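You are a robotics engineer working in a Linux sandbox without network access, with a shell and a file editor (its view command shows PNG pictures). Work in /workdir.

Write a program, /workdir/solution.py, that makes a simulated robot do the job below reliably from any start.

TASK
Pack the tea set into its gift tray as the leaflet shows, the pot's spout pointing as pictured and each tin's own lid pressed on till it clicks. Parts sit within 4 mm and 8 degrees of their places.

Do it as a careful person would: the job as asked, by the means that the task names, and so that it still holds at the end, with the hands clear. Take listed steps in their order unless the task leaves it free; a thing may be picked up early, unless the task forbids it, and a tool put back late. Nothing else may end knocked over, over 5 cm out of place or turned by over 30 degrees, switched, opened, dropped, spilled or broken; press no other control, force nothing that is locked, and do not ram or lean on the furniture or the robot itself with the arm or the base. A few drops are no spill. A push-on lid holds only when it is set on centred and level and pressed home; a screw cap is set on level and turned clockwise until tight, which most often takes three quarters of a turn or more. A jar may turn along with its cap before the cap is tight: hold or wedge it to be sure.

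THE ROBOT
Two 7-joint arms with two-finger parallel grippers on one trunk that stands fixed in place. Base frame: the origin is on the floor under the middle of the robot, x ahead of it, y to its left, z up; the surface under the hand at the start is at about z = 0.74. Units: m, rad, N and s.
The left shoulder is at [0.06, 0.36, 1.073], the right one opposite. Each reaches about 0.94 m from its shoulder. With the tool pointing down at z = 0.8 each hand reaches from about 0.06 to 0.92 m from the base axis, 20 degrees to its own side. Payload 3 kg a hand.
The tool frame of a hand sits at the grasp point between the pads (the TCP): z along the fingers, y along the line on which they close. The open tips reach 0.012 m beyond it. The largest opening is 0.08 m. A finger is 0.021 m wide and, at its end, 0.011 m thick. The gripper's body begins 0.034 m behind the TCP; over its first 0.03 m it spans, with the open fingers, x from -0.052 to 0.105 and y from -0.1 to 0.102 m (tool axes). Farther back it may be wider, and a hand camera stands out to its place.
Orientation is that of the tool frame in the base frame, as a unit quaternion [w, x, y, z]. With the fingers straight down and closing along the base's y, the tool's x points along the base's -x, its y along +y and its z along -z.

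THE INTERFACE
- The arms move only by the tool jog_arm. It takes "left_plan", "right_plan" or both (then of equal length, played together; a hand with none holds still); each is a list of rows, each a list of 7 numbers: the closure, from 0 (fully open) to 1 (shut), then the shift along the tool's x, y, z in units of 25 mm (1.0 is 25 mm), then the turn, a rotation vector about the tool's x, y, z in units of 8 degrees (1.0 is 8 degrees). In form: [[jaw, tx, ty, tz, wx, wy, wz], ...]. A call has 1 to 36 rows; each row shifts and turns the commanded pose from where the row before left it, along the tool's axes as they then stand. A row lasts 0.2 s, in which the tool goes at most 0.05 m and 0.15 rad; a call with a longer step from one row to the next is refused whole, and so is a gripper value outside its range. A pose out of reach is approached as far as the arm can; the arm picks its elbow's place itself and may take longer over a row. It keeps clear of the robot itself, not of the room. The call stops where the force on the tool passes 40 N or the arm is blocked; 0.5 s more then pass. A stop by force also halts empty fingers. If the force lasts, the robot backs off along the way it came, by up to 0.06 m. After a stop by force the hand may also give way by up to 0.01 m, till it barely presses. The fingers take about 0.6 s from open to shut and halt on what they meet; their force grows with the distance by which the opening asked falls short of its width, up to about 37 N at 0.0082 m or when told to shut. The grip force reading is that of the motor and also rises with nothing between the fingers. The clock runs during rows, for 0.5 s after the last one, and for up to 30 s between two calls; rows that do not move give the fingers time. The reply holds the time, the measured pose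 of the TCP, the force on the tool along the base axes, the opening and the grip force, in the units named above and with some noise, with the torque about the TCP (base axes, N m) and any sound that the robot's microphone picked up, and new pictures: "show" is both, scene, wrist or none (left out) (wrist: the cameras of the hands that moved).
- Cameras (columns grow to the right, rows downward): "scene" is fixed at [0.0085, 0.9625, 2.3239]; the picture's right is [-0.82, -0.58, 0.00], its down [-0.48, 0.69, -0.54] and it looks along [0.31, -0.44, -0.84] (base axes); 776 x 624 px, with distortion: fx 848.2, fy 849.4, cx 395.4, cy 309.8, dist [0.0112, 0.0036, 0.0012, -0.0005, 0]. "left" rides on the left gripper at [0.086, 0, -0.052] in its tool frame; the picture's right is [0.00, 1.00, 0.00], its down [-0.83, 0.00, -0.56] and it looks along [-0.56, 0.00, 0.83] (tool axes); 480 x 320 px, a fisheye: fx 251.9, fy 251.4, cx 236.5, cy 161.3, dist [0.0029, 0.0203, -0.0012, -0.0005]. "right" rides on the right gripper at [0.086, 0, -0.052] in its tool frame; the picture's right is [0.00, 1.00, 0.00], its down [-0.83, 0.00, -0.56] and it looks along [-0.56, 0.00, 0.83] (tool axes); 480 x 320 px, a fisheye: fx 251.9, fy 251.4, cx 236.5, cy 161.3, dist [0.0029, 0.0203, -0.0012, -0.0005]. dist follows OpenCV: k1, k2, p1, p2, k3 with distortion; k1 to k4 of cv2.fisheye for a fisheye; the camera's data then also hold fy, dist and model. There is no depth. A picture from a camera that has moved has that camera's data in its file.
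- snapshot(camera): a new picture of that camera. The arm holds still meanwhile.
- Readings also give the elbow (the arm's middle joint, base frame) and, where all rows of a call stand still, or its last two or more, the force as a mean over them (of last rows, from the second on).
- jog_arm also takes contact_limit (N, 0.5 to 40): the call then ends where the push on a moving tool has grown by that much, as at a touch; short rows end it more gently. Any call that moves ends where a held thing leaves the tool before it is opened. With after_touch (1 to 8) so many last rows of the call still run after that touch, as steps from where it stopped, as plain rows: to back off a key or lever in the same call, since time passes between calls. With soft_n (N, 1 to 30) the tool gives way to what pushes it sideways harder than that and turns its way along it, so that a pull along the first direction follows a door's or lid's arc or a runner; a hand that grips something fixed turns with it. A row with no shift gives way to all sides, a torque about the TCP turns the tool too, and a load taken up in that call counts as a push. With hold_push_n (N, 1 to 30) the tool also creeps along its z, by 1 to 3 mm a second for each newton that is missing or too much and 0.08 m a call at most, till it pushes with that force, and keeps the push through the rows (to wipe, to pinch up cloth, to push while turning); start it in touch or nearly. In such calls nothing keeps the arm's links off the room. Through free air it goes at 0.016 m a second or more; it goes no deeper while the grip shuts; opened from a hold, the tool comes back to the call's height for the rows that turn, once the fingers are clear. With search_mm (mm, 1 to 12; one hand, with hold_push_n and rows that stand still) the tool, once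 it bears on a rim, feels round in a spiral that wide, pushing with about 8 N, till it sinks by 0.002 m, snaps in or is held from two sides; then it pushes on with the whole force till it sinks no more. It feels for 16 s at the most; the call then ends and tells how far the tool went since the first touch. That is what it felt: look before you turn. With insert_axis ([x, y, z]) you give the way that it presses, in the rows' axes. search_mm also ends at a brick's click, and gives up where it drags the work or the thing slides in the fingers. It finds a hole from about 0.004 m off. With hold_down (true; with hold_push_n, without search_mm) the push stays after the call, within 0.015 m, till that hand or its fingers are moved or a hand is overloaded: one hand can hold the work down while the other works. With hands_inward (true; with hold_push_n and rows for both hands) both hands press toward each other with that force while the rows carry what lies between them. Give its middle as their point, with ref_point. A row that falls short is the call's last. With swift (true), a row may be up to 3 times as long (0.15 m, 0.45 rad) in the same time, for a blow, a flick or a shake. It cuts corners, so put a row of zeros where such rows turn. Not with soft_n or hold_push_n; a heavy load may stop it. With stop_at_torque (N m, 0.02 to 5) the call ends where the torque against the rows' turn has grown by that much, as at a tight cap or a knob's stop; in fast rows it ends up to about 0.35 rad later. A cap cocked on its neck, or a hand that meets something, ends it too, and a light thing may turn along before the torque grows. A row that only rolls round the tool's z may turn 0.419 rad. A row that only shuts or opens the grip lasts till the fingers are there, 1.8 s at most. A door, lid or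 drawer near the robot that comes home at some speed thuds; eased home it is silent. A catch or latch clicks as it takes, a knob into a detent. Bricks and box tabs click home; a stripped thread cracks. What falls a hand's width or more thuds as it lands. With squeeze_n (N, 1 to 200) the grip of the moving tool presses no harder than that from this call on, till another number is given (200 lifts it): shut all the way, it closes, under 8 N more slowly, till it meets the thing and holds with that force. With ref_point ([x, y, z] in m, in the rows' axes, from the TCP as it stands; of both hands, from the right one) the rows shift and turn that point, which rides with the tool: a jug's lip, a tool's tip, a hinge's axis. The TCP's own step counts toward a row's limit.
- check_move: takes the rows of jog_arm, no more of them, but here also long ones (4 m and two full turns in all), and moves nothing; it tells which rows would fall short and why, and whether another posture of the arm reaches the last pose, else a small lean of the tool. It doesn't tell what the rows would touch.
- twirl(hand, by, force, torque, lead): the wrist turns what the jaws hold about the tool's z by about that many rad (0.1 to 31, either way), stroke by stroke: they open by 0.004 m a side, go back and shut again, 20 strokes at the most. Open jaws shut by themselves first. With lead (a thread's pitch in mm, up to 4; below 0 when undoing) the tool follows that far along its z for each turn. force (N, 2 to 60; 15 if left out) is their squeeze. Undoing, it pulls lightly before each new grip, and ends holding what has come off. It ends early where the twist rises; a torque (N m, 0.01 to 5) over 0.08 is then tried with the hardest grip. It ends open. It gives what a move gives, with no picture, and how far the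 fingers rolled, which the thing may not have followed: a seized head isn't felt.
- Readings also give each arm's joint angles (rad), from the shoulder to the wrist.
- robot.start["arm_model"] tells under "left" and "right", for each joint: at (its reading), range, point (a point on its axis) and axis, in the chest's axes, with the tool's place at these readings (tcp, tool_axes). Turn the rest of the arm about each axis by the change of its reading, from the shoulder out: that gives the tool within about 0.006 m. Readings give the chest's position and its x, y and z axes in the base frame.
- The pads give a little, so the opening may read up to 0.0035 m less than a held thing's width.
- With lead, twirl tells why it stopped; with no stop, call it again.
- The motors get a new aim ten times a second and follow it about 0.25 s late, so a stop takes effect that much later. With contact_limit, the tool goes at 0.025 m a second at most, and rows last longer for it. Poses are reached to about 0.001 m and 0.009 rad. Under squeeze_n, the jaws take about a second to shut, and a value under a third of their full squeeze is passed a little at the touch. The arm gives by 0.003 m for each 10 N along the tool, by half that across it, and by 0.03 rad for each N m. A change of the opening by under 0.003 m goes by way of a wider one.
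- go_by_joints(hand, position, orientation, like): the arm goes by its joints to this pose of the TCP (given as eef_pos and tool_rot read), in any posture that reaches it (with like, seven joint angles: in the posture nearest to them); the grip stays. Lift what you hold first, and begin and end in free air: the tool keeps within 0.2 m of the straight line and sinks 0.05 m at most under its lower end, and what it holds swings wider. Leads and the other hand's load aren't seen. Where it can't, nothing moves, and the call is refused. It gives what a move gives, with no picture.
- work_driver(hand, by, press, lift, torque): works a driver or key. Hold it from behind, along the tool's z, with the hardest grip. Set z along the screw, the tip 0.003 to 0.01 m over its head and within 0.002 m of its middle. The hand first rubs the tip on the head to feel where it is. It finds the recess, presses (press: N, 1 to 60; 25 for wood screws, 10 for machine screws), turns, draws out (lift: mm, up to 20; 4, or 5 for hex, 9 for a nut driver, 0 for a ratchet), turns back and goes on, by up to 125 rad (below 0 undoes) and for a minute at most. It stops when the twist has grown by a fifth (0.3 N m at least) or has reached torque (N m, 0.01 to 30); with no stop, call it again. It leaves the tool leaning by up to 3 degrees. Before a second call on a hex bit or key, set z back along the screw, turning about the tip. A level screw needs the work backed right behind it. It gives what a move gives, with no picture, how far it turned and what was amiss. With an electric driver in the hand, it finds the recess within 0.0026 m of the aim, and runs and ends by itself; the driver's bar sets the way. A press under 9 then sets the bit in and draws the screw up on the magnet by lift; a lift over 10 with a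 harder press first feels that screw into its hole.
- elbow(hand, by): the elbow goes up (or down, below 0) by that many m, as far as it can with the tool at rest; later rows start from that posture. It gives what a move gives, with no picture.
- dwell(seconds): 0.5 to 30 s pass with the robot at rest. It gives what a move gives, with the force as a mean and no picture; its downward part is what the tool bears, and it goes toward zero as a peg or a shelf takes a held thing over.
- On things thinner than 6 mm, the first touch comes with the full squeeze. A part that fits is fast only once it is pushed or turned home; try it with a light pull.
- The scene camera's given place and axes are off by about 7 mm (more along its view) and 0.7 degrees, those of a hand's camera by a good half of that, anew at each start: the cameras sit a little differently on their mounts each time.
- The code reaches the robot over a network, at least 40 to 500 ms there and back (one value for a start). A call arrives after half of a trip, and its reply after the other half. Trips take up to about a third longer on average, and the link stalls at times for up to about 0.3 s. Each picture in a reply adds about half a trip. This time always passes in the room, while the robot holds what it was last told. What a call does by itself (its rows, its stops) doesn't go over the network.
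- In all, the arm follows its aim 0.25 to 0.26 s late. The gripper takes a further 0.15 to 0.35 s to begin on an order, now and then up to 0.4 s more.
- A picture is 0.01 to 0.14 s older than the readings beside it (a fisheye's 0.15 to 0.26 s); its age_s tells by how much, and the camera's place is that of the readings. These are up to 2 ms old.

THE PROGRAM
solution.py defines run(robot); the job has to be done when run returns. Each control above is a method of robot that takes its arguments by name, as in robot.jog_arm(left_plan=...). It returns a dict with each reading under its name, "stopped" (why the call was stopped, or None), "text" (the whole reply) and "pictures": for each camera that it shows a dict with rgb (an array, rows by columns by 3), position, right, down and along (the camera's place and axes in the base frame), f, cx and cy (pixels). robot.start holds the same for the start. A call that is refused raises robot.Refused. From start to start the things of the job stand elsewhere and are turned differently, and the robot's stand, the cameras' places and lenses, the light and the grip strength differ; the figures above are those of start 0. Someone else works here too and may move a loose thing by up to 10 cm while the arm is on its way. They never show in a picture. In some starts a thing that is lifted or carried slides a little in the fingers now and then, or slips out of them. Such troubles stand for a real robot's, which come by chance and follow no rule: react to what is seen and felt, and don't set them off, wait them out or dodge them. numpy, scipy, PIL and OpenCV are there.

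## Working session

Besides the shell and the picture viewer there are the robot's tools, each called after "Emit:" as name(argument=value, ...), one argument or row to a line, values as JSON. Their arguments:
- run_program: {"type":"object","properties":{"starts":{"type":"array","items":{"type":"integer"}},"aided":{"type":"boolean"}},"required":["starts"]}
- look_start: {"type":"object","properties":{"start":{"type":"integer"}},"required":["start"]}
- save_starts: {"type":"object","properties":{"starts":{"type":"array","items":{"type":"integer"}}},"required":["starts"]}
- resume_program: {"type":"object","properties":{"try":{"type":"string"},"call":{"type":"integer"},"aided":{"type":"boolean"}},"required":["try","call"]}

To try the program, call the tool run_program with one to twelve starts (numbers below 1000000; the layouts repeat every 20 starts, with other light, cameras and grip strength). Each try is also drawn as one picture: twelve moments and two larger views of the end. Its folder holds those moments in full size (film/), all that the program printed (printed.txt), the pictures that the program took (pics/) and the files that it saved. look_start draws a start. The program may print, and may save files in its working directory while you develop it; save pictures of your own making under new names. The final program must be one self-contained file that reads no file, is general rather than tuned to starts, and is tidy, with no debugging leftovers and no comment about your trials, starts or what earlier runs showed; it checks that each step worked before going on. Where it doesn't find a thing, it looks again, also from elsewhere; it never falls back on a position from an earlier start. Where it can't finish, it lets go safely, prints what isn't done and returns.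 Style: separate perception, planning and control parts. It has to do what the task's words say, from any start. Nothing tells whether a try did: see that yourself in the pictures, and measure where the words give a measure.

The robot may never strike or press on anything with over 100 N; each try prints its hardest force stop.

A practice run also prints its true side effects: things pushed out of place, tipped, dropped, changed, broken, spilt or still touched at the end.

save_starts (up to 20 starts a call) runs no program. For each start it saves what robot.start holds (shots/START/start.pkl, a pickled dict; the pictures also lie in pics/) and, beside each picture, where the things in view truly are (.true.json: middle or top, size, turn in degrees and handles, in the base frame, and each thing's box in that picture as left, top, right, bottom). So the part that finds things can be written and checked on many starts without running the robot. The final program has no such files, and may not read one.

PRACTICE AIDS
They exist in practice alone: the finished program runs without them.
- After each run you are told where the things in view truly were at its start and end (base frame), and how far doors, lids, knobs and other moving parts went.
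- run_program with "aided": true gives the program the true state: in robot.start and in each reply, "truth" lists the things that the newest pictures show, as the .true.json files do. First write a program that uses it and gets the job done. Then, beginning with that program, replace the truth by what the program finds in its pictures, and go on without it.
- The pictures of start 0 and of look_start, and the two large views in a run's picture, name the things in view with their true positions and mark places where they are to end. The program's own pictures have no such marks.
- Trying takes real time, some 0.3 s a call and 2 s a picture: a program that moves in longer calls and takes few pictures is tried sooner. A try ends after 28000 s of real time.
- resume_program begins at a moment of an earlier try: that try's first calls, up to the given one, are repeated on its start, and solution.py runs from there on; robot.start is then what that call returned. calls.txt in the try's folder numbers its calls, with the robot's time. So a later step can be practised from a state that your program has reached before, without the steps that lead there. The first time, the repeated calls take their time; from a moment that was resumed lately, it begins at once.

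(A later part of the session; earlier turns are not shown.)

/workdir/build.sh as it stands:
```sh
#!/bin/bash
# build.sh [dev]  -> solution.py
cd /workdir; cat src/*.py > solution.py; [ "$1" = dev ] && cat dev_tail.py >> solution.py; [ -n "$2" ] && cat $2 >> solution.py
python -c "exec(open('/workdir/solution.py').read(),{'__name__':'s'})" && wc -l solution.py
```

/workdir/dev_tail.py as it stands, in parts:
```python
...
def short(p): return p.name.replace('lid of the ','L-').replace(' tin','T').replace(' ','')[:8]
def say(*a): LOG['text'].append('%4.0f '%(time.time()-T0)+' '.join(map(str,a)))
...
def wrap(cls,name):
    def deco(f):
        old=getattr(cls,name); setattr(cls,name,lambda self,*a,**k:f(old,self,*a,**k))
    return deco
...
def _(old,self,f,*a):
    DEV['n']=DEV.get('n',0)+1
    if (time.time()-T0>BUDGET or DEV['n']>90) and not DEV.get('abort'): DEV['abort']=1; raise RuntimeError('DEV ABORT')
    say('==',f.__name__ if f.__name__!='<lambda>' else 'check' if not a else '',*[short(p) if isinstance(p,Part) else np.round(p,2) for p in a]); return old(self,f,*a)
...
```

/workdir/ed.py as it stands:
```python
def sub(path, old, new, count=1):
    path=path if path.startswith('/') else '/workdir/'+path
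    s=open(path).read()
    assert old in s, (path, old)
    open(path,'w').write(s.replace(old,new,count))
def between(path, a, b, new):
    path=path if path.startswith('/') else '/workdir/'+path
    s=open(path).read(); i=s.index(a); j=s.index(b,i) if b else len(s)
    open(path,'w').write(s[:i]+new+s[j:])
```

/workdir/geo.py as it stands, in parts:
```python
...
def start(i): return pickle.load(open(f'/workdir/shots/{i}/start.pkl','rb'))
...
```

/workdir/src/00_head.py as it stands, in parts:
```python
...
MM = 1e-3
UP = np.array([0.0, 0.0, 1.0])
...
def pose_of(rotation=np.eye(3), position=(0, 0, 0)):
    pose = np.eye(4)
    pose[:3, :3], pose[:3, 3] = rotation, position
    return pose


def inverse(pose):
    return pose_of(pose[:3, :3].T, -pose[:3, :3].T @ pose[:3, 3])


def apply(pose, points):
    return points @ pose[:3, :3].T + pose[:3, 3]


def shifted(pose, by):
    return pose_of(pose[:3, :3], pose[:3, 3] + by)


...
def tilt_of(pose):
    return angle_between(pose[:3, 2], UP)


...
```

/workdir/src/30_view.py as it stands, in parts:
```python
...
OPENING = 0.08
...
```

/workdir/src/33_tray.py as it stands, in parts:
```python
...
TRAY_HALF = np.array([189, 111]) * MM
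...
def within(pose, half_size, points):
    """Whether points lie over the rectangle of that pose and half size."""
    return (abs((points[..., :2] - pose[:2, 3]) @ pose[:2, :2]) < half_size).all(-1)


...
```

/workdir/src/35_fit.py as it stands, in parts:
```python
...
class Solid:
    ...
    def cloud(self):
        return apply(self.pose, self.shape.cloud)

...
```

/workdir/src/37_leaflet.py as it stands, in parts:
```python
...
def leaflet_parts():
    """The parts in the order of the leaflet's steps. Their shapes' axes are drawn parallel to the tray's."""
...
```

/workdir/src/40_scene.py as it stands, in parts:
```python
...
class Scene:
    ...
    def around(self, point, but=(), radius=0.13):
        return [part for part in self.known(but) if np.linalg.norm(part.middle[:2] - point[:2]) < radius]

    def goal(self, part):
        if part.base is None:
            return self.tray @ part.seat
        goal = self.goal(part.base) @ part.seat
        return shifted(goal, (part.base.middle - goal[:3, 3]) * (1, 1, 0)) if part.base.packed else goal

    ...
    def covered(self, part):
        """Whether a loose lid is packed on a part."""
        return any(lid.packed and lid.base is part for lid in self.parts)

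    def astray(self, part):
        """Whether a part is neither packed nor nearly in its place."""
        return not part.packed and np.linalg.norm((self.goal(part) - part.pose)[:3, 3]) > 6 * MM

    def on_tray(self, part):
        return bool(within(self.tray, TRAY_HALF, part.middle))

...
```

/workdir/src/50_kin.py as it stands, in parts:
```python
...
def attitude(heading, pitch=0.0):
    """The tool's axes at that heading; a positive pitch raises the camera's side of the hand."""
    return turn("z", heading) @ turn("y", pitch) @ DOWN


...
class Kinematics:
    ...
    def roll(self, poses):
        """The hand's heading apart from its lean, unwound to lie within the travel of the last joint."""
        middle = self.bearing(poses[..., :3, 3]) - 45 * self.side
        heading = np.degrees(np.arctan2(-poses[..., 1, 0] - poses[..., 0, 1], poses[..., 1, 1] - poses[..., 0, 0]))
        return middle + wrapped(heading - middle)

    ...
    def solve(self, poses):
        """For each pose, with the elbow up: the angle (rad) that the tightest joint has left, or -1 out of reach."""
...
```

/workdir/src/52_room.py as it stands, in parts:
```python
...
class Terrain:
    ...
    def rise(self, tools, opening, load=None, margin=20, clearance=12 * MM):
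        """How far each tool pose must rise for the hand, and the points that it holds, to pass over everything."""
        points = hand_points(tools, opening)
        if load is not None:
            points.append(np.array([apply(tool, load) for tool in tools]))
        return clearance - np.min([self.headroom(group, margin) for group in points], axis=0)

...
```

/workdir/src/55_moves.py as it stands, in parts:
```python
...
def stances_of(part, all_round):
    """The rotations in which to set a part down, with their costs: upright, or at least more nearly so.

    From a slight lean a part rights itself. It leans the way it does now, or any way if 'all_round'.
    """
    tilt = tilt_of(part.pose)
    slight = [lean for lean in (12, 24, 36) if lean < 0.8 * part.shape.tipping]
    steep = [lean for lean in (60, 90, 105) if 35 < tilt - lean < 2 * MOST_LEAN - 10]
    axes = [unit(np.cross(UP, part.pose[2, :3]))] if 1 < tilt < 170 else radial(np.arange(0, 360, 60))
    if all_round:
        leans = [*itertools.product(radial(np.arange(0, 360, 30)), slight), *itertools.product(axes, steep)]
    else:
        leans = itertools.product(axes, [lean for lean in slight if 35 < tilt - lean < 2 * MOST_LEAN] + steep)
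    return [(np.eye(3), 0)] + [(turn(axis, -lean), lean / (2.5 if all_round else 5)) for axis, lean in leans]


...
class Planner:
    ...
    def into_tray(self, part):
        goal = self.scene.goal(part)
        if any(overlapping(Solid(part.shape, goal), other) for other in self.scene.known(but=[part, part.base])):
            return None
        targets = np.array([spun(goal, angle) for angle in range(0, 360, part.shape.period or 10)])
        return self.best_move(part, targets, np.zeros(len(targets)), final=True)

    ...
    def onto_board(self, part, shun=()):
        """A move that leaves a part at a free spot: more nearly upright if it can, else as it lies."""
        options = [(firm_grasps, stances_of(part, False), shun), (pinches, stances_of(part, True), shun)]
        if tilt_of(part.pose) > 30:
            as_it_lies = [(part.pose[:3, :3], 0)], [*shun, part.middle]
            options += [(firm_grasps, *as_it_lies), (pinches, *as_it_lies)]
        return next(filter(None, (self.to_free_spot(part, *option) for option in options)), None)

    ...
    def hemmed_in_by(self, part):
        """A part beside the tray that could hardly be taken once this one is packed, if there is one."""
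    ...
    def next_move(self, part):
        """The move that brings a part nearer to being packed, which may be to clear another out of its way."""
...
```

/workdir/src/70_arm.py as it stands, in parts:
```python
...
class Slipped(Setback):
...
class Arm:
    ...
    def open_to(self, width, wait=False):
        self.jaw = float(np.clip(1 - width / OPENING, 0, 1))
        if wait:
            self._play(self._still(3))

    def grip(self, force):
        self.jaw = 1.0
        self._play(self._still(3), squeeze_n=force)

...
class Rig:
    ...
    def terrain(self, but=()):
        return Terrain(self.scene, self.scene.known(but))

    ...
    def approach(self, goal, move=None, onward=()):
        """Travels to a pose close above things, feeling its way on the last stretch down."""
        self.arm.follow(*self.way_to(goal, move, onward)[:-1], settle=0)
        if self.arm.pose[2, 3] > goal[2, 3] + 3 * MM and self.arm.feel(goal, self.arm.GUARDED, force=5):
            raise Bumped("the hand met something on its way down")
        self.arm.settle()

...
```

```bash
cd /workdir && python - <<'E'
from ed import *
f='src/55_moves.py'
between(f,'    def next_move(',None,'''    def next_move(self, part):
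        """The move that brings a part nearer to being packed, which may be to clear another out of its way."""
        scene = self.scene
        places = scene.goal(part)[:3, 3], part.middle
        later = self.hemmed_in_by(part)
        move = later and self.onto_board(later, shun=[places[0], later.middle]) or self.into_tray(part)
        neighbours = [other for place in places for other in scene.around(place, [part], 0.11) if scene.astray(other)]
        neighbours.sort(key=lambda other: min(np.linalg.norm(other.middle - place) for place in places))
        upright = tilt_of(part.pose) < 10
        if move is None and not any(scene.on_tray(other) for other in neighbours):
            move = self.onto_board(part, shun=[part.middle] if upright else [])
        if not upright:  # it may be wedged against a packed part
            neighbours += [other for other in scene.around(part.middle, [part], 0.045) if not scene.covered(other)]
        for other in neighbours:
            move = move or self.onto_board(other, shun=places)
        return move
''')
E
(timeout 500 python t7.py 0 1 2 3 4 5 6 7 8 9 > t7a.txt 2>&1 &) ; timeout 500 python t7.py 10 11 12 13 14 15 16 17 18 19 > t7b.txt 2>&1; sleep 10; diff <(cat t7a_old.txt t7b_old.txt | cut -d' ' -f1,3- | tr ' ' '\n') <(cat t7a.txt t7b.txt | cut -d' ' -f1,3- | tr ' ' '\n') | grep '^[<>]' | tr '\n' ' ' | cut -c1-2500; cut -d' ' -f1,2 t7a.txt t7b.txt | tr '\n' ' '
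```

```text
< L-greenT:r(-17>0)[g5/4] > L-greenT:r(17>0)[g5/4] < ~scoop:r(30>30)t0>0 > ~scoop:r(-30>-30)t0>0 > ~scoop:rt0>0 < ~scoop:lt0>0 > ~scoop:rt0>0 < blackT:l(-10>-10) < L-redT:l[g7/3] > blackT:r(10>10) > L-redT:r[g7/3] < scoop:r[g7/4] > scoop:l[g7/4] < ~redT:r(34>-43)t89>12 < L-redT:l[g7/3] < L-greenT:l[g7/4] < L-blackT:l[g7/3] < scoop:l[g7/4] > ~redT:r(-14>51)t89>24 > L-redT:r(-10>-10)[g7/4] > L-greenT:r[g7/4] > L-blackT:r[g7/3] > scoop:r[g7/4] 
0 15s 1 13s 2 14s 3 10s 4 10s 5 9s 6 11s 7 11s 8 9s 9 9s 10 16s 11 11s 12 7s 13 8s 14 11s 15 13s 16 10s 17 12s 18 10s 19 11s 
```

```bash
cd /workdir && grep -h "scoop.*scoop" t7a.txt t7b.txt | cut -c1-200; (ANY=1 timeout 570 python t14.py pot,L-pot,jug,cup 12 > o1.txt 2>&1 &) ; ANY=1 timeout 570 python t14.py redT,L-red,torto 12 > o2.txt 2>&1; sleep 60; cat o1.txt o2.txt
```

```text
4 10s ~scoop:lt0>0 L-redT:r[g7/3] L-greenT:r[g7/4] L-blackT:r(-19>0)[g7/4] scoop:r[g7/4]
11 11s pot:r(10>10) ~scoop:rt0>0 ~scoop:lt0>0 L-redT:r(20>-5)[g5/4] L-greenT:r(-16>0)[g7/4] L-blackT:l[g5/3] ~tortoise:l(-26>46)[g3/7]t129>60 tortoise:r(50>-10) cup1(gre:l(20>20) cup2(whi:l(-10>-10) c
16 10s pot:r(-22>5) ~scoop:r(-10>-10)t0>0 redT:r(10>10) ~greenT:r(-31>60)t91>0 blackT:r(10>10) L-redT:r[g7/3] L-greenT:r(20>20)[g7/4] L-blackT:r(31>10)[g5/4] scoop:l[g7/4] cup1(gre:l(10>10) cup3(blu:l
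17 12s L-pot:l(7>-5) ~scoop:lt0>0 ~redT:r(-14>51)t89>24 L-redT:r(-10>-10)[g7/4] L-greenT:r[g7/4] L-blackT:r[g7/3] scoop:r[g7/4]
pot 12 of 12 [60, 60, 74, 74, 74, 94, 94, 137, 180, 180, 180, 180]
L-pot 12 of 12 [134, 134, 134, 134, 134, 134, 134, 134, 134, 134, 134, 134]
   jug 11 top t180 OK 5s scoop(0/0>0/0)t0 (55/-0>-35/0)t90>93 (58/-0>-35/0)t0 (0/0>0/0)
jug 12 of 12 [87, 93, 94, 94, 94, 94, 94, 94, 180, 180, 180, 180]
cup 12 of 12 [62, 62, 62, 62, 62, 62, 62, 62, 180, 180, 180, 180]
   redT 3 free t180 OK 6s scoop(10/0>10/0)t0 (-25/0>50/-2)t105>90 (-5/-0>61/-0)t24>0 (0/0>0/0)
redT 12 of 12 [90, 90, 90, 90, 90, 90, 90, 90, 90, 90, 90, 180]
   L-red 2 top t180 FAIL 23s (-20/-0>55/-0)t105>180 (-20/-0>55/-1)t105>180 (-20/0>55/4)t105>180 (-20/-0>55/3)t105>180 (-20/-0>55/0)t105>180 (-20/0>55/3)t105>180 (-20/-0>55/1)t105>
   L-red 3 free t180 OK 15s (-20/-0>55/-4)t105>180 (-25/0>50/-4)t105>180 (-20/-0>55/0)t105>180 (-25/0>50/-5)t105>89 (-19/0>46/0)t24>0 (-0/0>0/0)
   L-red 6 free t180 OK 19s (-20/0>55/-1)t105>180 (-20/0>55/4)t105>180 (-20/-0>55/-2)t105>179 (-26/-0>50/5)t105>180 (-35/0>55/-2)t90>89 (54/-0>-23/-0)t12>0 (0/0>0/0)
   L-red 9 free t180 FAIL 21s (-20/-0>55/-0)t105>180 (-20/0>55/0)t105>180 (-20/0>55/2)t105>180 (-25/-0>50/-5)t105>180 (-20/-0>55/2)t105>180 (-20/-0>55/-3)t105>180 (-20/-0>55/-4)t10
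   L-red 10 wall t180 FAIL 22s (-20/-0>55/2)t105>180 (-20/-0>55/1)t105>179 (-19/-0>55/-3)t105>180 (-30/-0>45/5)t105>180 (-20/-0>55/-4)t105>180 (-20/-0>55/-0)t105>180 (-25/0>50/5)t10
   L-red 11 top t180 FAIL 19s (-20/0>55/1)t105>180 (-20/-0>55/-0)t105>180 (-30/-0>45/-4)t105>180 (-20/-0>55/4)t105>180 (-20/0>55/1)t105>180 (-20/-0>55/-1)t105>180 (-20/0>55/1)t105>
L-red 8 of 12 [89, 89, 89, 89, 89, 89, 180, 180, 180, 180, 180, 180]
   torto 7 wall t121 OK 7s (4/0>4/0)t121>121 (-1/0>60/0)t60>90 (-35/0>55/0)t0 (-10/-0>-10/-0)
   torto 9 free t121 OK 9s (0/-0>0/-0)ob51t121>121 (-11/-0>50/-0)t60>90 (-5/-0>61/-0)t24>0 (0/-0>0/0)
torto 12 of 12 [121, 121, 121, 121, 121, 121, 121, 121, 121, 121, 121, 121]
```

```bash
cd /workdir && sed -i 's/for lean in (60, 90, 105) if/for lean in (60, 90, 100) if/' src/55_moves.py && sed -n '120,200p' dev_tail.py | cut -c1-330; ANY=1 timeout 400 python t14.py L-red 12
```

```text
def _(old,self,m,views):
    a,b=m.part.pose@inverse(m.held),m.target@inverse(m.held)
    say('   move',short(m.part),m.hand,'final' if m.final else 'SPOT '+str(m.target[:2,3].round(2)),'from',m.part.middle[:2].round(2),'pitch %.0f>%.0f head %.0f>%.0f w %.1f gaps'%(*[np.sign(x[2,0])*(180-tilt_of(x)) for x in(a,b)],*[heading_of(-x[:3,0]) for x in(a,b)],m.width/MM),mm(m.gaps))
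    return old(self,m,views)
@wrap(Scout,'check_tray')
def _(old,self):
    old(self); say('  ',' '.join('%s %.2f%s'%(short(p),p.score,'' if p.packed else '!') for p in self.scene.parts))
@wrap(Packer,'run')
def _(old,self):
    DEV['packer']=self; return old(self)
_run=run
def run(robot):
    try: _run(robot)
    except BaseException: print(traceback.format_exc()[-900:]); say(traceback.format_exc())
    p=DEV['packer']; LOG['cameras']={h:(a.camera.mount,a.camera.error,a.camera.grey) for h,a in p.rig.arms.items()}; LOG['start']={k:v for k,v in robot.start.items() if k!='pictures'}
    if p.scene: LOG['end']=state(p.scene)
    DEV['fin']=time.time(); say('end: cpu %.0f s, %d views'%(time.process_time(),len(LOG['views']))); print(LOG['text'][-1])
    open('dev.txt','w').write('\n'.join(LOG['text'])+'\n'); pickle.dump(LOG,open('log.pkl','wb'))
    for k in range(0,len(SHEET),48):
        S=SHEET[k:k+48]; S+=[S[0]*0]*(-len(S)%8); cv2.imwrite('sheet%d.png'%(k//48),np.vstack([np.hstack(S[i:i+8]) for i in range(0,len(S),8)])[...,::-1])
L-red 12 of 12 [89, 89, 89, 89, 89, 89, 180, 180, 180, 180, 180, 180]
```

```bash
cd /workdir && cat > chaos_tail.py <<'E'
# ---- development only: let parts go in mid-carry to practise the recovery
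BUDGET=3600
CH=dict(done=set(),rng=None)
@wrap(Packer,'deliver')
def _(old,self,move):
    if CH['rng'] is None:
        CH['rng']=rng=np.random.default_rng(int(abs(sum(self.rig.arms['left'].robot.start['left_eef_pos']))*1e5))
        names=[p.name for p in leaflet_parts()]
        CH['want']={'pot',*rng.choice(['lid of the pot','jug',names[3+rng.integers(3)],names[6+rng.integers(3)]],2,replace=False),*rng.choice(['scoop','tortoise',names[11+rng.integers(6)]],2,replace=False)}
    rng,part,arm=CH['rng'],move.part,self.rig.arm
    if move.final and part.name in CH['want'] and part.name not in CH['done']:
        CH['done'].add(part.name); a=arm.pose; b=move.target@inverse(move.held); load=apply(move.held,part.shape.cloud[:300])
        for _ in range(30):
            t=rng.uniform(.25,.9); xy=a[:3,3]*(1-t)+b[:3,3]*t+rng.normal(size=3)*.008
            pitch=rng.choice([-1,1])*rng.uniform(25,50)
            g=pose_of(attitude(arm.body.roll(a if rng.random()<.5 else b),pitch),xy); g=shifted(g,UP*self.rig.terrain([part]).rise([g],OPENING,load,10,15*MM)[0])
            if arm.body.solve([g])[0]>.15 and within(self.scene.tray,TRAY_HALF+.03,xy):
                try: self.rig.approach(g,move)
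                except OutOfReach: continue
                arm.open_to(min(move.width+.02,OPENING),wait=True); arm.rise(.05); arm.grip(15); say('   CHAOS drop',short(part),xy[:2].round(2),'pitch %.0f'%pitch); print('CHAOS',short(part))
                raise Slipped('test drop')
    return old(self,move)
E
sed -i "s/DEV\['n'\]>90/DEV['n']>110/" dev_tail.py; ./build.sh dev chaos_tail.py
```

```text
2703 solution.py
```

Emit:
run_program(
  starts=[505,508,504,514,501,506,512,518],
  aided=true,
)

```text
start 505: the program ran to its end; ended at 2496 s after 1332 calls; force stops 0; side effects: none; picture: runs/017_start505/film.png
truly, at the start (base frame, m): green tasting cup middle [0.447, 0.533, 0.769], turned -90.0 degrees; white tasting cup middle [0.338, 0.609, 0.769], turned 87.0 degrees; blue tasting cup middle [0.487, 0.621, 0.769], turned -23.0 degrees; blue tasting cup middle [0.706, 0.578, 0.757], turned 98.0 degrees; white tasting cup middle [0.365, 0.533, 0.769], turned -90.0 degrees; green tasting cup middle [0.595, 0.494, 0.769], turned -18.0 degrees; small clay pot middle [0.326, -0.102, 0.774], turned 102.0 degrees; small clay pot lid middle [0.486, -0.152, 0.764], turned 144.0 degrees; cream sharing jug middle [0.612, 0.64, 0.778], turned 22.0 degrees; small red tin middle [0.632, 0.0, 0.774], turned 46.0 degrees; small green tin middle [0.596, -0.087, 0.774], turned 97.0 degrees; small black tin middle [0.644, 0.161, 0.774], turned -70.0 degrees; bamboo leaf scoop middle [0.647, 0.275, 0.759], turned -112.0 degrees; clay tortoise middle [0.66, 0.502, 0.768], turned -176.0 degrees; red tin lid middle [0.647, -0.147, 0.759], turned 111.0 degrees; green tin lid middle [0.431, -0.078, 0.759], turned 81.0 degrees
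truly, at the end (base frame, m): green tasting cup middle [0.375, 0.11, 0.776], turned -91.0 degrees; white tasting cup middle [0.375, 0.168, 0.776], turned 88.0 degrees; blue tasting cup middle [0.374, 0.284, 0.776], turned -23.0 degrees; blue tasting cup middle [0.375, 0.226, 0.776], turned 84.0 degrees; white tasting cup middle [0.375, 0.341, 0.776], turned -90.0 degrees; green tasting cup middle [0.376, 0.4, 0.776], turned -18.0 degrees; small clay pot middle [0.5, 0.372, 0.781], turned -91.0 degrees; small clay pot lid middle [0.502, 0.372, 0.808], turned -117.0 degrees; cream sharing jug middle [0.508, 0.277, 0.785], turned -91.0 degrees; small red tin middle [0.509, 0.212, 0.781], turned 90.0 degrees; small green tin middle [0.51, 0.16, 0.781], turned -88.0 degrees; small black tin middle [0.51, 0.108, 0.781], turned -89.0 degrees; bamboo leaf scoop middle [0.581, 0.199, 0.759], turned -95.0 degrees; clay tortoise middle [0.438, 0.266, 0.775], turned -89.0 degrees; red tin lid middle [0.509, 0.212, 0.802], turned 111.0 degrees; green tin lid middle [0.51, 0.16, 0.802], turned 81.0 degrees
CHAOS pot
Setback: test drop
CHAOS L-pot
Setback: test drop
CHAOS greenT
Setback: test drop
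CHAOS scoop
Setback: test drop
Setback: the fingers met something on their way down to the scoop
Setback: the fingers did not close on the scoop as they should
Setback: the fingers did not close on the scoop as they should
Setback: the fingers met something on their way down to the scoop
Setback: the part has left the fingers
Setback: the fingers met something on their way down to the scoop
Setback: the part has left the fingers
Setback: the fingers met something on their way down to the scoop
Setback: the part has left the fingers
Setback: the fingers met something on their way down to the scoop
Setback: the part has left the fingers
Setback: the fingers did not close on the scoop as they should
Setback: the fingers did not close on the scoop as they should
Setback: the fingers met something on their way down to the scoop
Setback: the part has left the fingers
CHAOS cup4(blu
Setback: test drop
Setback: the fingers met something on their way down to the scoop
Setback: the fingers did not close on the scoop as they should
Setback: the part has left the fingers
Setback: the part has left the fingers
Setback: the fingers met something on their way down to the scoop
Setback: the fingers did not close on the scoop as they should
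Setback: the part has left the fingers
Setback: the fingers did not close on the scoop as they should
Not packed: scoop
                          ~^^^^^^^^^^^^^^^^^
  File "solution.py", line 2671, in _
    DEV['packer']=self; return old(self)
                               ~~~^^^^^^
  File "solution.py", line 2297, in run
    self.clear_up()
    ~~~~~~~~~~~~~^^
  File "solution.py", line 2327, in clear_up
    self.attempt(self.scout.look_around, place)
    ~~~~~~~~~~~~^^^^^^^^^^^^^^^^^^^^^^^^^^^^^^^
  File "solution.py", line 2571, in <lambda>
    old=getattr(cls,name); setattr(cls,name,lambda self,*a,**k:f(old,self,*a,**k))
                                                               ~^^^^^^^^^^^^^^^^^
  File "solution.py", line 2653, in _
    if (time.time()-T0>BUDGET or DEV['n']>110) and not DEV.get('abort'): DEV['abort']=1; raise RuntimeError('DEV ABORT')
                                                                                         ^^^^^^^^^^^^^^^^^^^^^^^^^^^^^^^
RuntimeError: DEV ABORT

3635 end: cpu 389 s, 286 views

start 508: the program ran to its end; ended at 1388 s after 784 calls; force stops 0; side effects: none; picture: runs/017_start508/film.png
truly, at the start (base frame, m): green tasting cup middle [0.601, 0.229, 0.769], turned 179.0 degrees; white tasting cup middle [0.515, 0.365, 0.769], turned -90.0 degrees; blue tasting cup middle [0.666, 0.337, 0.769], turned 29.0 degrees; blue tasting cup middle [0.58, 0.402, 0.769], turned 12.0 degrees; white tasting cup middle [0.5, 0.293, 0.769], turned 102.0 degrees; green tasting cup middle [0.76, 0.346, 0.769], turned 83.0 degrees; small clay pot middle [0.477, -0.361, 0.774], turned 120.0 degrees; small clay pot lid middle [0.676, -0.25, 0.764], turned 119.0 degrees; cream sharing jug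 middle [0.787, 0.265, 0.778], turned -168.0 degrees; small red tin middle [0.812, -0.364, 0.774], turned 60.0 degrees; small green tin middle [0.797, -0.25, 0.774], turned 150.0 degrees; small black tin middle [0.685, -0.319, 0.774], turned 170.0 degrees; bamboo leaf scoop middle [0.776, -0.008, 0.759], turned 86.0 degrees; clay tortoise middle [0.594, 0.299, 0.768], turned 141.0 degrees; red tin lid middle [0.704, -0.388, 0.759], turned 150.0 degrees; green tin lid middle [0.587, -0.434, 0.747], turned 33.0 degrees
truly, at the end (base frame, m): green tasting cup middle [0.526, -0.141, 0.776], turned -99.0 degrees; white tasting cup middle [0.525, -0.082, 0.776], turned -91.0 degrees; blue tasting cup middle [0.526, 0.032, 0.776], turned 30.0 degrees; blue tasting cup middle [0.523, -0.025, 0.776], turned 12.0 degrees; white tasting cup middle [0.525, 0.093, 0.776], turned 101.0 degrees; green tasting cup middle [0.526, 0.15, 0.776], turned 84.0 degrees; small clay pot middle [0.652, 0.121, 0.781], turned -89.0 degrees; small clay pot lid middle [0.651, 0.122, 0.808], turned 131.0 degrees; cream sharing jug middle [0.658, 0.026, 0.785], turned -90.0 degrees; small red tin middle [0.659, -0.036, 0.781], turned 91.0 degrees; small green tin middle [0.659, -0.088, 0.781], turned 89.0 degrees; small black tin middle [0.66, -0.141, 0.781], turned 92.0 degrees; bamboo leaf scoop middle [0.589, -0.094, 0.772], turned 90.0 degrees; clay tortoise middle [0.589, 0.017, 0.775], turned -90.0 degrees; red tin lid middle [0.659, -0.036, 0.802], turned 128.0 degrees; green tin lid middle [0.659, -0.088, 0.802], turned 44.0 degrees
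CHAOS pot
Setback: test drop
CHAOS L-pot
Setback: test drop
CHAOS L-redT
Setback: test drop
CHAOS scoop
Setback: test drop
CHAOS cup6(gre
Setback: test drop
The tea set is packed.
2125 end: cpu 216 s, 172 views

start 504: the program ran to its end; ended at 1669 s after 900 calls; force stops 0; side effects: none; picture: runs/017_start504/film.png
truly, at the start (base frame, m): green tasting cup middle [0.599, 0.493, 0.769], turned -35.0 degrees; white tasting cup middle [0.424, 0.593, 0.769], turned -176.0 degrees; blue tasting cup middle [0.729, 0.425, 0.769], turned -175.0 degrees; blue tasting cup middle [0.512, 0.56, 0.769], turned 57.0 degrees; white tasting cup middle [0.519, 0.441, 0.769], turned 66.0 degrees; green tasting cup middle [0.685, 0.584, 0.769], turned 155.0 degrees; small clay pot middle [0.522, -0.144, 0.774], turned 0.0 degrees; small clay pot lid middle [0.759, 0.075, 0.764], turned -42.0 degrees; cream sharing jug middle [0.761, 0.526, 0.778], turned -145.0 degrees; small red tin middle [0.526, -0.225, 0.762], turned 92.0 degrees; small green tin middle [0.748, 0.005, 0.774], turned 101.0 degrees; small black tin middle [0.609, -0.082, 0.774], turned -104.0 degrees; bamboo leaf scoop middle [0.717, 0.213, 0.759], turned -99.0 degrees; clay tortoise middle [0.746, 0.341, 0.768], turned -69.0 degrees; red tin lid middle [0.687, -0.24, 0.747], turned -143.0 degrees; green tin lid middle [0.618, -0.239, 0.747], turned -88.0 degrees
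truly, at the end (base frame, m): green tasting cup middle [0.474, 0.351, 0.776], turned -35.0 degrees; white tasting cup middle [0.474, 0.118, 0.776], turned -175.0 degrees; blue tasting cup middle [0.474, 0.176, 0.776], turned -174.0 degrees; blue tasting cup middle [0.475, 0.235, 0.776], turned 57.0 degrees; white tasting cup middle [0.477, 0.291, 0.776], turned -144.0 degrees; green tasting cup middle [0.476, 0.06, 0.776], turned 156.0 degrees; small clay pot middle [0.601, 0.32, 0.781], turned -90.0 degrees; small clay pot lid middle [0.602, 0.321, 0.808], turned -41.0 degrees; cream sharing jug middle [0.608, 0.228, 0.785], turned -92.0 degrees; small red tin middle [0.609, 0.162, 0.781], turned 86.0 degrees; small green tin middle [0.61, 0.112, 0.781], turned 89.0 degrees; small black tin middle [0.609, 0.058, 0.781], turned 91.0 degrees; bamboo leaf scoop middle [0.54, 0.108, 0.772], turned -90.0 degrees; clay tortoise middle [0.538, 0.216, 0.775], turned -89.0 degrees; red tin lid middle [0.609, 0.162, 0.802], turned 89.0 degrees; green tin lid middle [0.61, 0.112, 0.802], turned -87.0 degrees
CHAOS pot
Setback: test drop
CHAOS blackT
Setback: test drop
Setback: stopped in row 4 (right hand): the arm was blocked (forearm on something outside)
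Setback: the part has left the fingers
CHAOS L-redT
Setback: test drop
CHAOS scoop
Setback: test drop
CHAOS cup2(whi
Setback: test drop
The tea set is packed.
2478 end: cpu 215 s, 193 views

start 514: the program ran to its end; ended at 2532 s after 1321 calls; force stops 0; side effects: none; picture: runs/017_start514/film.png
truly, at the start (base frame, m): green tasting cup middle [0.408, 0.406, 0.769], turned -175.0 degrees; white tasting cup middle [0.763, 0.386, 0.758], turned 151.0 degrees; blue tasting cup middle [0.593, 0.367, 0.769], turned 171.0 degrees; blue tasting cup middle [0.501, 0.347, 0.769], turned 82.0 degrees; white tasting cup middle [0.409, 0.298, 0.769], turned 35.0 degrees; green tasting cup middle [0.674, 0.348, 0.769], turned 22.0 degrees; small clay pot middle [0.415, -0.235, 0.774], turned -65.0 degrees; small clay pot lid middle [0.468, -0.369, 0.757], turned 146.0 degrees; cream sharing jug middle [0.738, 0.436, 0.766], turned -89.0 degrees; small red tin middle [0.573, -0.262, 0.774], turned -94.0 degrees; small green tin middle [0.685, -0.264, 0.774], turned -111.0 degrees; small black tin middle [0.396, -0.334, 0.774], turned 132.0 degrees; bamboo leaf scoop middle [0.66, 0.055, 0.759], turned -90.0 degrees; clay tortoise middle [0.699, 0.194, 0.768], turned -74.0 degrees; red tin lid middle [0.574, -0.197, 0.759], turned -105.0 degrees; green tin lid middle [0.599, -0.365, 0.755], turned 141.0 degrees
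truly, at the end (base frame, m): white tasting cup middle [0.425, -0.032, 0.776], turned -63.0 degrees; blue tasting cup middle [0.425, 0.025, 0.776], turned 171.0 degrees; blue tasting cup middle [0.425, 0.084, 0.776], turned 82.0 degrees; white tasting cup middle [0.424, 0.141, 0.776], turned 35.0 degrees; green tasting cup middle [0.426, 0.199, 0.776], turned 22.0 degrees; small clay pot middle [0.55, 0.171, 0.781], turned -88.0 degrees; small clay pot lid middle [0.55, 0.169, 0.808], turned 143.0 degrees; cream sharing jug middle [0.561, 0.076, 0.785], turned -89.0 degrees; small red tin middle [0.561, 0.012, 0.781], turned -93.0 degrees; small green tin middle [0.559, -0.038, 0.781], turned -89.0 degrees; small black tin middle [0.558, -0.092, 0.781], turned 88.0 degrees; bamboo leaf scoop middle [0.65, -0.2, 0.759], turned 67.0 degrees; clay tortoise middle [0.488, 0.066, 0.775], turned -90.0 degrees; red tin lid middle [0.561, 0.012, 0.802], turned -106.0 degrees; green tin lid middle [0.559, -0.038, 0.802], turned 136.0 degrees; black tin lid middle [0.558, -0.092, 0.802], turned 90.0 degrees
CHAOS pot
Setback: test drop
CHAOS L-pot
Setback: test drop
CHAOS jug
Setback: test drop
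CHAOS scoop
Setback: test drop
Setback: the fingers met something on their way down to the scoop
CHAOS tortoise
Setback: test drop
Not packed: scoop
etattr(cls,name,lambda self,*a,**k:f(old,self,*a,**k))
                                                               ~^^^^^^^^^^^^^^^^^
  File "solution.py", line 2671, in _
    DEV['packer']=self; return old(self)
                               ~~~^^^^^^
  File "solution.py", line 2296, in run
    if not self.attempt(self.advance, part):
           ~~~~~~~~~~~~^^^^^^^^^^^^^^^^^^^^
  File "solution.py", line 2571, in <lambda>
    old=getattr(cls,name); setattr(cls,name,lambda self,*a,**k:f(old,self,*a,**k))
                                                               ~^^^^^^^^^^^^^^^^^
  File "solution.py", line 2653, in _
    if (time.time()-T0>BUDGET or DEV['n']>110) and not DEV.get('abort'): DEV['abort']=1; raise RuntimeError('DEV ABORT')
                                                                                         ^^^^^^^^^^^^^^^^^^^^^^^^^^^^^^^
RuntimeError: DEV ABORT

3660 end: cpu 380 s, 275 views

start 501: the program ran to its end; ended at 2412 s after 1354 calls; force stops 0; side effects: none; picture: runs/017_start501/film.png
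truly, at the start (base frame, m): green tasting cup middle [0.508, 0.236, 0.769], turned 104.0 degrees; white tasting cup middle [0.414, 0.351, 0.769], turned -170.0 degrees; blue tasting cup middle [0.663, 0.094, 0.769], turned -136.0 degrees; blue tasting cup middle [0.735, 0.411, 0.758], turned -86.0 degrees; white tasting cup middle [0.391, 0.254, 0.769], turned -80.0 degrees; green tasting cup middle [0.578, 0.257, 0.769], turned -88.0 degrees; small clay pot middle [0.421, -0.264, 0.774], turned 160.0 degrees; small clay pot lid middle [0.709, -0.136, 0.764], turned -78.0 degrees; cream sharing jug middle [0.653, 0.254, 0.778], turned 81.0 degrees; small red tin middle [0.568, -0.284, 0.774], turned -105.0 degrees; small green tin middle [0.691, -0.254, 0.774], turned -11.0 degrees; small black tin middle [0.687, -0.429, 0.767], turned -95.0 degrees; bamboo leaf scoop middle [0.696, -0.039, 0.759], turned -117.0 degrees; clay tortoise middle [0.7, 0.329, 0.768], turned -111.0 degrees; red tin lid middle [0.663, -0.359, 0.759], turned 146.0 degrees; green tin lid middle [0.543, -0.42, 0.753], turned 130.0 degrees
truly, at the end (base frame, m): green tasting cup middle [0.425, -0.139, 0.776], turned 104.0 degrees; white tasting cup middle [0.425, -0.082, 0.776], turned -169.0 degrees; blue tasting cup middle [0.425, 0.034, 0.776], turned -136.0 degrees; blue tasting cup middle [0.425, -0.023, 0.776], turned -33.0 degrees; white tasting cup middle [0.425, 0.092, 0.776], turned -80.0 degrees; green tasting cup middle [0.426, 0.151, 0.776], turned -97.0 degrees; small clay pot middle [0.552, 0.122, 0.781], turned -91.0 degrees; small clay pot lid middle [0.552, 0.122, 0.808], turned -126.0 degrees; cream sharing jug middle [0.559, 0.027, 0.785], turned -88.0 degrees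; small red tin middle [0.56, -0.038, 0.781], turned -89.0 degrees; small green tin middle [0.558, -0.088, 0.781], turned -91.0 degrees; small black tin middle [0.56, -0.14, 0.781], turned 91.0 degrees; bamboo leaf scoop middle [0.628, -0.087, 0.759], turned -99.0 degrees; clay tortoise middle [0.487, 0.017, 0.775], turned -90.0 degrees; red tin lid middle [0.56, -0.038, 0.802], turned 147.0 degrees; green tin lid middle [0.558, -0.088, 0.802], turned 107.0 degrees
CHAOS pot
Setback: test drop
CHAOS L-pot
Setback: test drop
CHAOS blackT
Setback: test drop
CHAOS scoop
Setback: test drop
Setback: the part has left the fingers
Setback: the fingers did not close on the scoop as they should
Setback: the fingers did not close on the scoop as they should
Setback: the fingers did not close on the scoop as they should
Setback: the part has left the fingers
Setback: the fingers did not close on the scoop as they should
Setback: the fingers did not close on the scoop as they should
Setback: the part has left the fingers
Setback: the fingers did not close on the scoop as they should
Setback: the fingers met something on their way down to the scoop
Setback: the fingers did not close on the scoop as they should
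Setback: the fingers did not close on the scoop as they should
Setback: no hand can take the scoop
CHAOS cup1(gre
Setback: test drop
Setback: no hand can take the scoop
Setback: no hand can take the scoop
Setback: no hand can take the scoop
Setback: no hand can take the scoop
Setback: no hand can take the scoop
Setback: no hand can take the scoop
Setback: no hand can take the scoop
Setback: no hand can take the scoop
Setback: no hand can take the scoop
Setback: no hand can take the scoop
Setback: no hand can take the scoop
Setback: no hand can take the scoop
Setback: no hand can take the scoop
Setback: no hand can take the scoop
Setback: no hand can take the scoop
Not packed: scoop
etattr(cls,name,lambda self,*a,**k:f(old,self,*a,**k))
                                                               ~^^^^^^^^^^^^^^^^^
  File "solution.py", line 2671, in _
    DEV['packer']=self; return old(self)
                               ~~~^^^^^^
  File "solution.py", line 2296, in run
    if not self.attempt(self.advance, part):
           ~~~~~~~~~~~~^^^^^^^^^^^^^^^^^^^^
  File "solution.py", line 2571, in <lambda>
    old=getattr(cls,name); setattr(cls,name,lambda self,*a,**k:f(old,self,*a,**k))
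                                                               ~^^^^^^^^^^^^^^^^^
  File "solution.py", line 2653, in _
    if (time.time()-T0>BUDGET or DEV['n']>110) and not DEV.get('abort'): DEV['abort']=1; raise RuntimeError('DEV ABORT')
                                                                                         ^^^^^^^^^^^^^^^^^^^^^^^^^^^^^^^
RuntimeError: DEV ABORT

3611 end: cpu 448 s, 312 views

start 506: the program ran to its end; ended at 2285 s after 1509 calls; force stops 0; side effects: none; picture: runs/017_start506/film.png
truly, at the start (base frame, m): green tasting cup middle [0.422, 0.447, 0.769], turned -3.0 degrees; white tasting cup middle [0.518, 0.464, 0.769], turned 90.0 degrees; blue tasting cup middle [0.704, 0.576, 0.757], turned -117.0 degrees; blue tasting cup middle [0.324, 0.575, 0.769], turned -83.0 degrees; white tasting cup middle [0.326, 0.485, 0.769], turned 24.0 degrees; green tasting cup middle [0.609, 0.558, 0.769], turned -98.0 degrees; small clay pot middle [0.351, -0.082, 0.774], turned -152.0 degrees; small clay pot lid middle [0.637, 0.013, 0.764], turned -128.0 degrees; cream sharing jug middle [0.608, 0.329, 0.778], turned 124.0 degrees; small red tin middle [0.46, -0.086, 0.774], turned -135.0 degrees; small green tin middle [0.589, -0.056, 0.774], turned -82.0 degrees; small black tin middle [0.659, -0.116, 0.774], turned -9.0 degrees; bamboo leaf scoop middle [0.636, 0.156, 0.759], turned -95.0 degrees; clay tortoise middle [0.634, 0.441, 0.768], turned -32.0 degrees; red tin lid middle [0.46, -0.213, 0.755], turned -125.0 degrees; green tin lid middle [0.53, -0.14, 0.759], turned 90.0 degrees
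truly, at the end (base frame, m): green tasting cup middle [0.422, 0.447, 0.769], turned -3.0 degrees; white tasting cup middle [0.376, 0.291, 0.776], turned 88.0 degrees; blue tasting cup middle [0.704, 0.576, 0.757], turned -117.0 degrees; blue tasting cup middle [0.376, 0.234, 0.776], turned -83.0 degrees; white tasting cup middle [0.326, 0.485, 0.769], turned 24.0 degrees; green tasting cup middle [0.377, 0.35, 0.776], turned -95.0 degrees; small clay pot middle [0.499, 0.322, 0.781], turned -92.0 degrees; small clay pot lid middle [0.5, 0.322, 0.808], turned 164.0 degrees; cream sharing jug middle [0.509, 0.227, 0.785], turned -87.0 degrees; small red tin middle [0.51, 0.162, 0.781], turned -91.0 degrees; small green tin middle [0.51, 0.112, 0.781], turned -89.0 degrees; small black tin middle [0.508, 0.058, 0.781], turned -92.0 degrees; bamboo leaf scoop middle [0.439, 0.107, 0.772], turned -90.0 degrees; clay tortoise middle [0.438, 0.216, 0.775], turned -89.0 degrees; red tin lid middle [0.51, 0.162, 0.802], turned -92.0 degrees; green tin lid middle [0.156, -0.106, 0.053], turned -45.0 degrees
CHAOS pot
Setback: test drop
CHAOS L-pot
Setback: test drop
Setback: the part has left the fingers
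CHAOS L-greenT
Setback: test drop
Setback: the lid of the green tin is nowhere to be seen
Setback: the lid of the green tin is nowhere to be seen
Setback: the lid of the green tin is nowhere to be seen
Setback: the part has left the fingers
CHAOS tortoise
Setback: test drop
Setback: the part has left the fingers
Not packed: lid of the green tin, cup 4 (blue), cup 5 (white), cup 6 (green)
etattr(cls,name,lambda self,*a,**k:f(old,self,*a,**k))
                                                               ~^^^^^^^^^^^^^^^^^
  File "solution.py", line 2671, in _
    DEV['packer']=self; return old(self)
                               ~~~^^^^^^
  File "solution.py", line 2296, in run
    if not self.attempt(self.advance, part):
           ~~~~~~~~~~~~^^^^^^^^^^^^^^^^^^^^
  File "solution.py", line 2571, in <lambda>
    old=getattr(cls,name); setattr(cls,name,lambda self,*a,**k:f(old,self,*a,**k))
                                                               ~^^^^^^^^^^^^^^^^^
  File "solution.py", line 2653, in _
    if (time.time()-T0>BUDGET or DEV['n']>110) and not DEV.get('abort'): DEV['abort']=1; raise RuntimeError('DEV ABORT')
                                                                                         ^^^^^^^^^^^^^^^^^^^^^^^^^^^^^^^
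RuntimeError: DEV ABORT

3659 end: cpu 248 s, 417 views

start 512: the program ran to its end; ended at 1555 s after 833 calls; force stops 0; side effects: none; picture: runs/017_start512/film.png
truly, at the start (base frame, m): green tasting cup middle [0.385, 0.373, 0.769], turned -62.0 degrees; white tasting cup middle [0.27, 0.425, 0.769], turned 141.0 degrees; blue tasting cup middle [0.467, 0.336, 0.769], turned -106.0 degrees; blue tasting cup middle [0.64, 0.474, 0.757], turned 128.0 degrees; white tasting cup middle [0.556, 0.368, 0.769], turned 27.0 degrees; green tasting cup middle [0.421, 0.453, 0.769], turned 150.0 degrees; small clay pot middle [0.304, -0.222, 0.774], turned 168.0 degrees; small clay pot lid middle [0.573, 0.001, 0.764], turned -113.0 degrees; cream sharing jug middle [0.549, 0.507, 0.778], turned 143.0 degrees; small red tin middle [0.613, -0.061, 0.774], turned 97.0 degrees; small green tin middle [0.443, -0.127, 0.774], turned -8.0 degrees; small black tin middle [0.655, -0.352, 0.759], turned 96.0 degrees; bamboo leaf scoop middle [0.56, 0.105, 0.759], turned -90.0 degrees; clay tortoise middle [0.603, 0.289, 0.768], turned 85.0 degrees; red tin lid middle [0.432, -0.212, 0.759], turned -88.0 degrees; green tin lid middle [0.494, -0.222, 0.759], turned 143.0 degrees
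truly, at the end (base frame, m): green tasting cup middle [0.325, 0.251, 0.776], turned -82.0 degrees; white tasting cup middle [0.324, 0.016, 0.776], turned 31.0 degrees; blue tasting cup middle [0.326, 0.135, 0.776], turned -105.0 degrees; blue tasting cup middle [0.324, 0.076, 0.776], turned 129.0 degrees; white tasting cup middle [0.325, 0.193, 0.776], turned 27.0 degrees; green tasting cup middle [0.325, -0.041, 0.776], turned 151.0 degrees; small clay pot middle [0.451, 0.22, 0.781], turned -89.0 degrees; small clay pot lid middle [0.452, 0.219, 0.808], turned 54.0 degrees; cream sharing jug middle [0.459, 0.125, 0.785], turned -89.0 degrees; small red tin middle [0.459, 0.064, 0.781], turned 90.0 degrees; small green tin middle [0.459, 0.011, 0.781], turned -89.0 degrees; small black tin middle [0.46, -0.04, 0.781], turned -90.0 degrees; bamboo leaf scoop middle [0.391, 0.006, 0.772], turned -90.0 degrees; clay tortoise middle [0.388, 0.118, 0.775], turned -90.0 degrees; red tin lid middle [0.459, 0.064, 0.802], turned -88.0 degrees; green tin lid middle [0.459, 0.011, 0.802], turned 6.0 degrees
Setback: the pot may no longer be where it was
Setback: things have been moved
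CHAOS pot
Setback: test drop
CHAOS L-pot
Setback: test drop
CHAOS L-greenT
Setback: test drop
CHAOS scoop
Setback: test drop
Setback: the part has left the fingers
The tea set is packed.
2302 end: cpu 207 s, 181 views

start 518: the program ran to its end; ended at 1742 s after 903 calls; force stops 1, the hardest at 40 N; side effects: none; picture: runs/017_start518/film.png
truly, at the start (base frame, m): green tasting cup middle [0.587, 0.499, 0.769], turned 129.0 degrees; white tasting cup middle [0.305, 0.555, 0.769], turned -134.0 degrees; blue tasting cup middle [0.455, 0.468, 0.769], turned 158.0 degrees; blue tasting cup middle [0.599, 0.409, 0.769], turned 93.0 degrees; white tasting cup middle [0.315, 0.483, 0.769], turned -90.0 degrees; green tasting cup middle [0.658, 0.572, 0.757], turned -11.0 degrees; small clay pot middle [0.354, -0.061, 0.774], turned -15.0 degrees; small clay pot lid middle [0.611, -0.028, 0.764], turned 76.0 degrees; cream sharing jug middle [0.523, 0.567, 0.778], turned 180.0 degrees; small red tin middle [0.49, -0.069, 0.774], turned -64.0 degrees; small green tin middle [0.579, 0.106, 0.774], turned -81.0 degrees; small black tin middle [0.582, 0.036, 0.774], turned 177.0 degrees; bamboo leaf scoop middle [0.571, 0.231, 0.759], turned -96.0 degrees; clay tortoise middle [0.631, 0.215, 0.762], turned -2.0 degrees; red tin lid middle [0.298, -0.166, 0.759], turned 156.0 degrees; green tin lid middle [0.477, -0.2, 0.759], turned -6.0 degrees
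truly, at the end (base frame, m): green tasting cup middle [0.325, 0.35, 0.776], turned 61.0 degrees; white tasting cup middle [0.324, 0.118, 0.776], turned 136.0 degrees; blue tasting cup middle [0.325, 0.233, 0.776], turned 127.0 degrees; blue tasting cup middle [0.325, 0.175, 0.776], turned 93.0 degrees; white tasting cup middle [0.325, 0.293, 0.776], turned 160.0 degrees; green tasting cup middle [0.325, 0.061, 0.776], turned -11.0 degrees; small clay pot middle [0.45, 0.321, 0.781], turned -90.0 degrees; small clay pot lid middle [0.449, 0.321, 0.808], turned 77.0 degrees; cream sharing jug middle [0.458, 0.226, 0.785], turned -90.0 degrees; small red tin middle [0.459, 0.164, 0.781], turned -91.0 degrees; small green tin middle [0.46, 0.112, 0.781], turned -89.0 degrees; small black tin middle [0.46, 0.059, 0.781], turned 91.0 degrees; bamboo leaf scoop middle [0.389, 0.108, 0.772], turned -90.0 degrees; clay tortoise middle [0.388, 0.216, 0.775], turned -90.0 degrees; red tin lid middle [0.459, 0.164, 0.802], turned 156.0 degrees; green tin lid middle [0.46, 0.112, 0.802], turned -6.0 degrees
CHAOS pot
Setback: test drop
CHAOS jug
Setback: test drop
CHAOS redT
Setback: test drop
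Setback: stopped in row 1 (right hand): the force on the tool passed its limit at 40 N (the readings are from after the stop)
Setback: things have been moved
CHAOS tortoise
Setback: test drop
Setback: the part has left the fingers
CHAOS cup1(gre
Setback: test drop
The tea set is packed.
2576 end: cpu 247 s, 201 views
```

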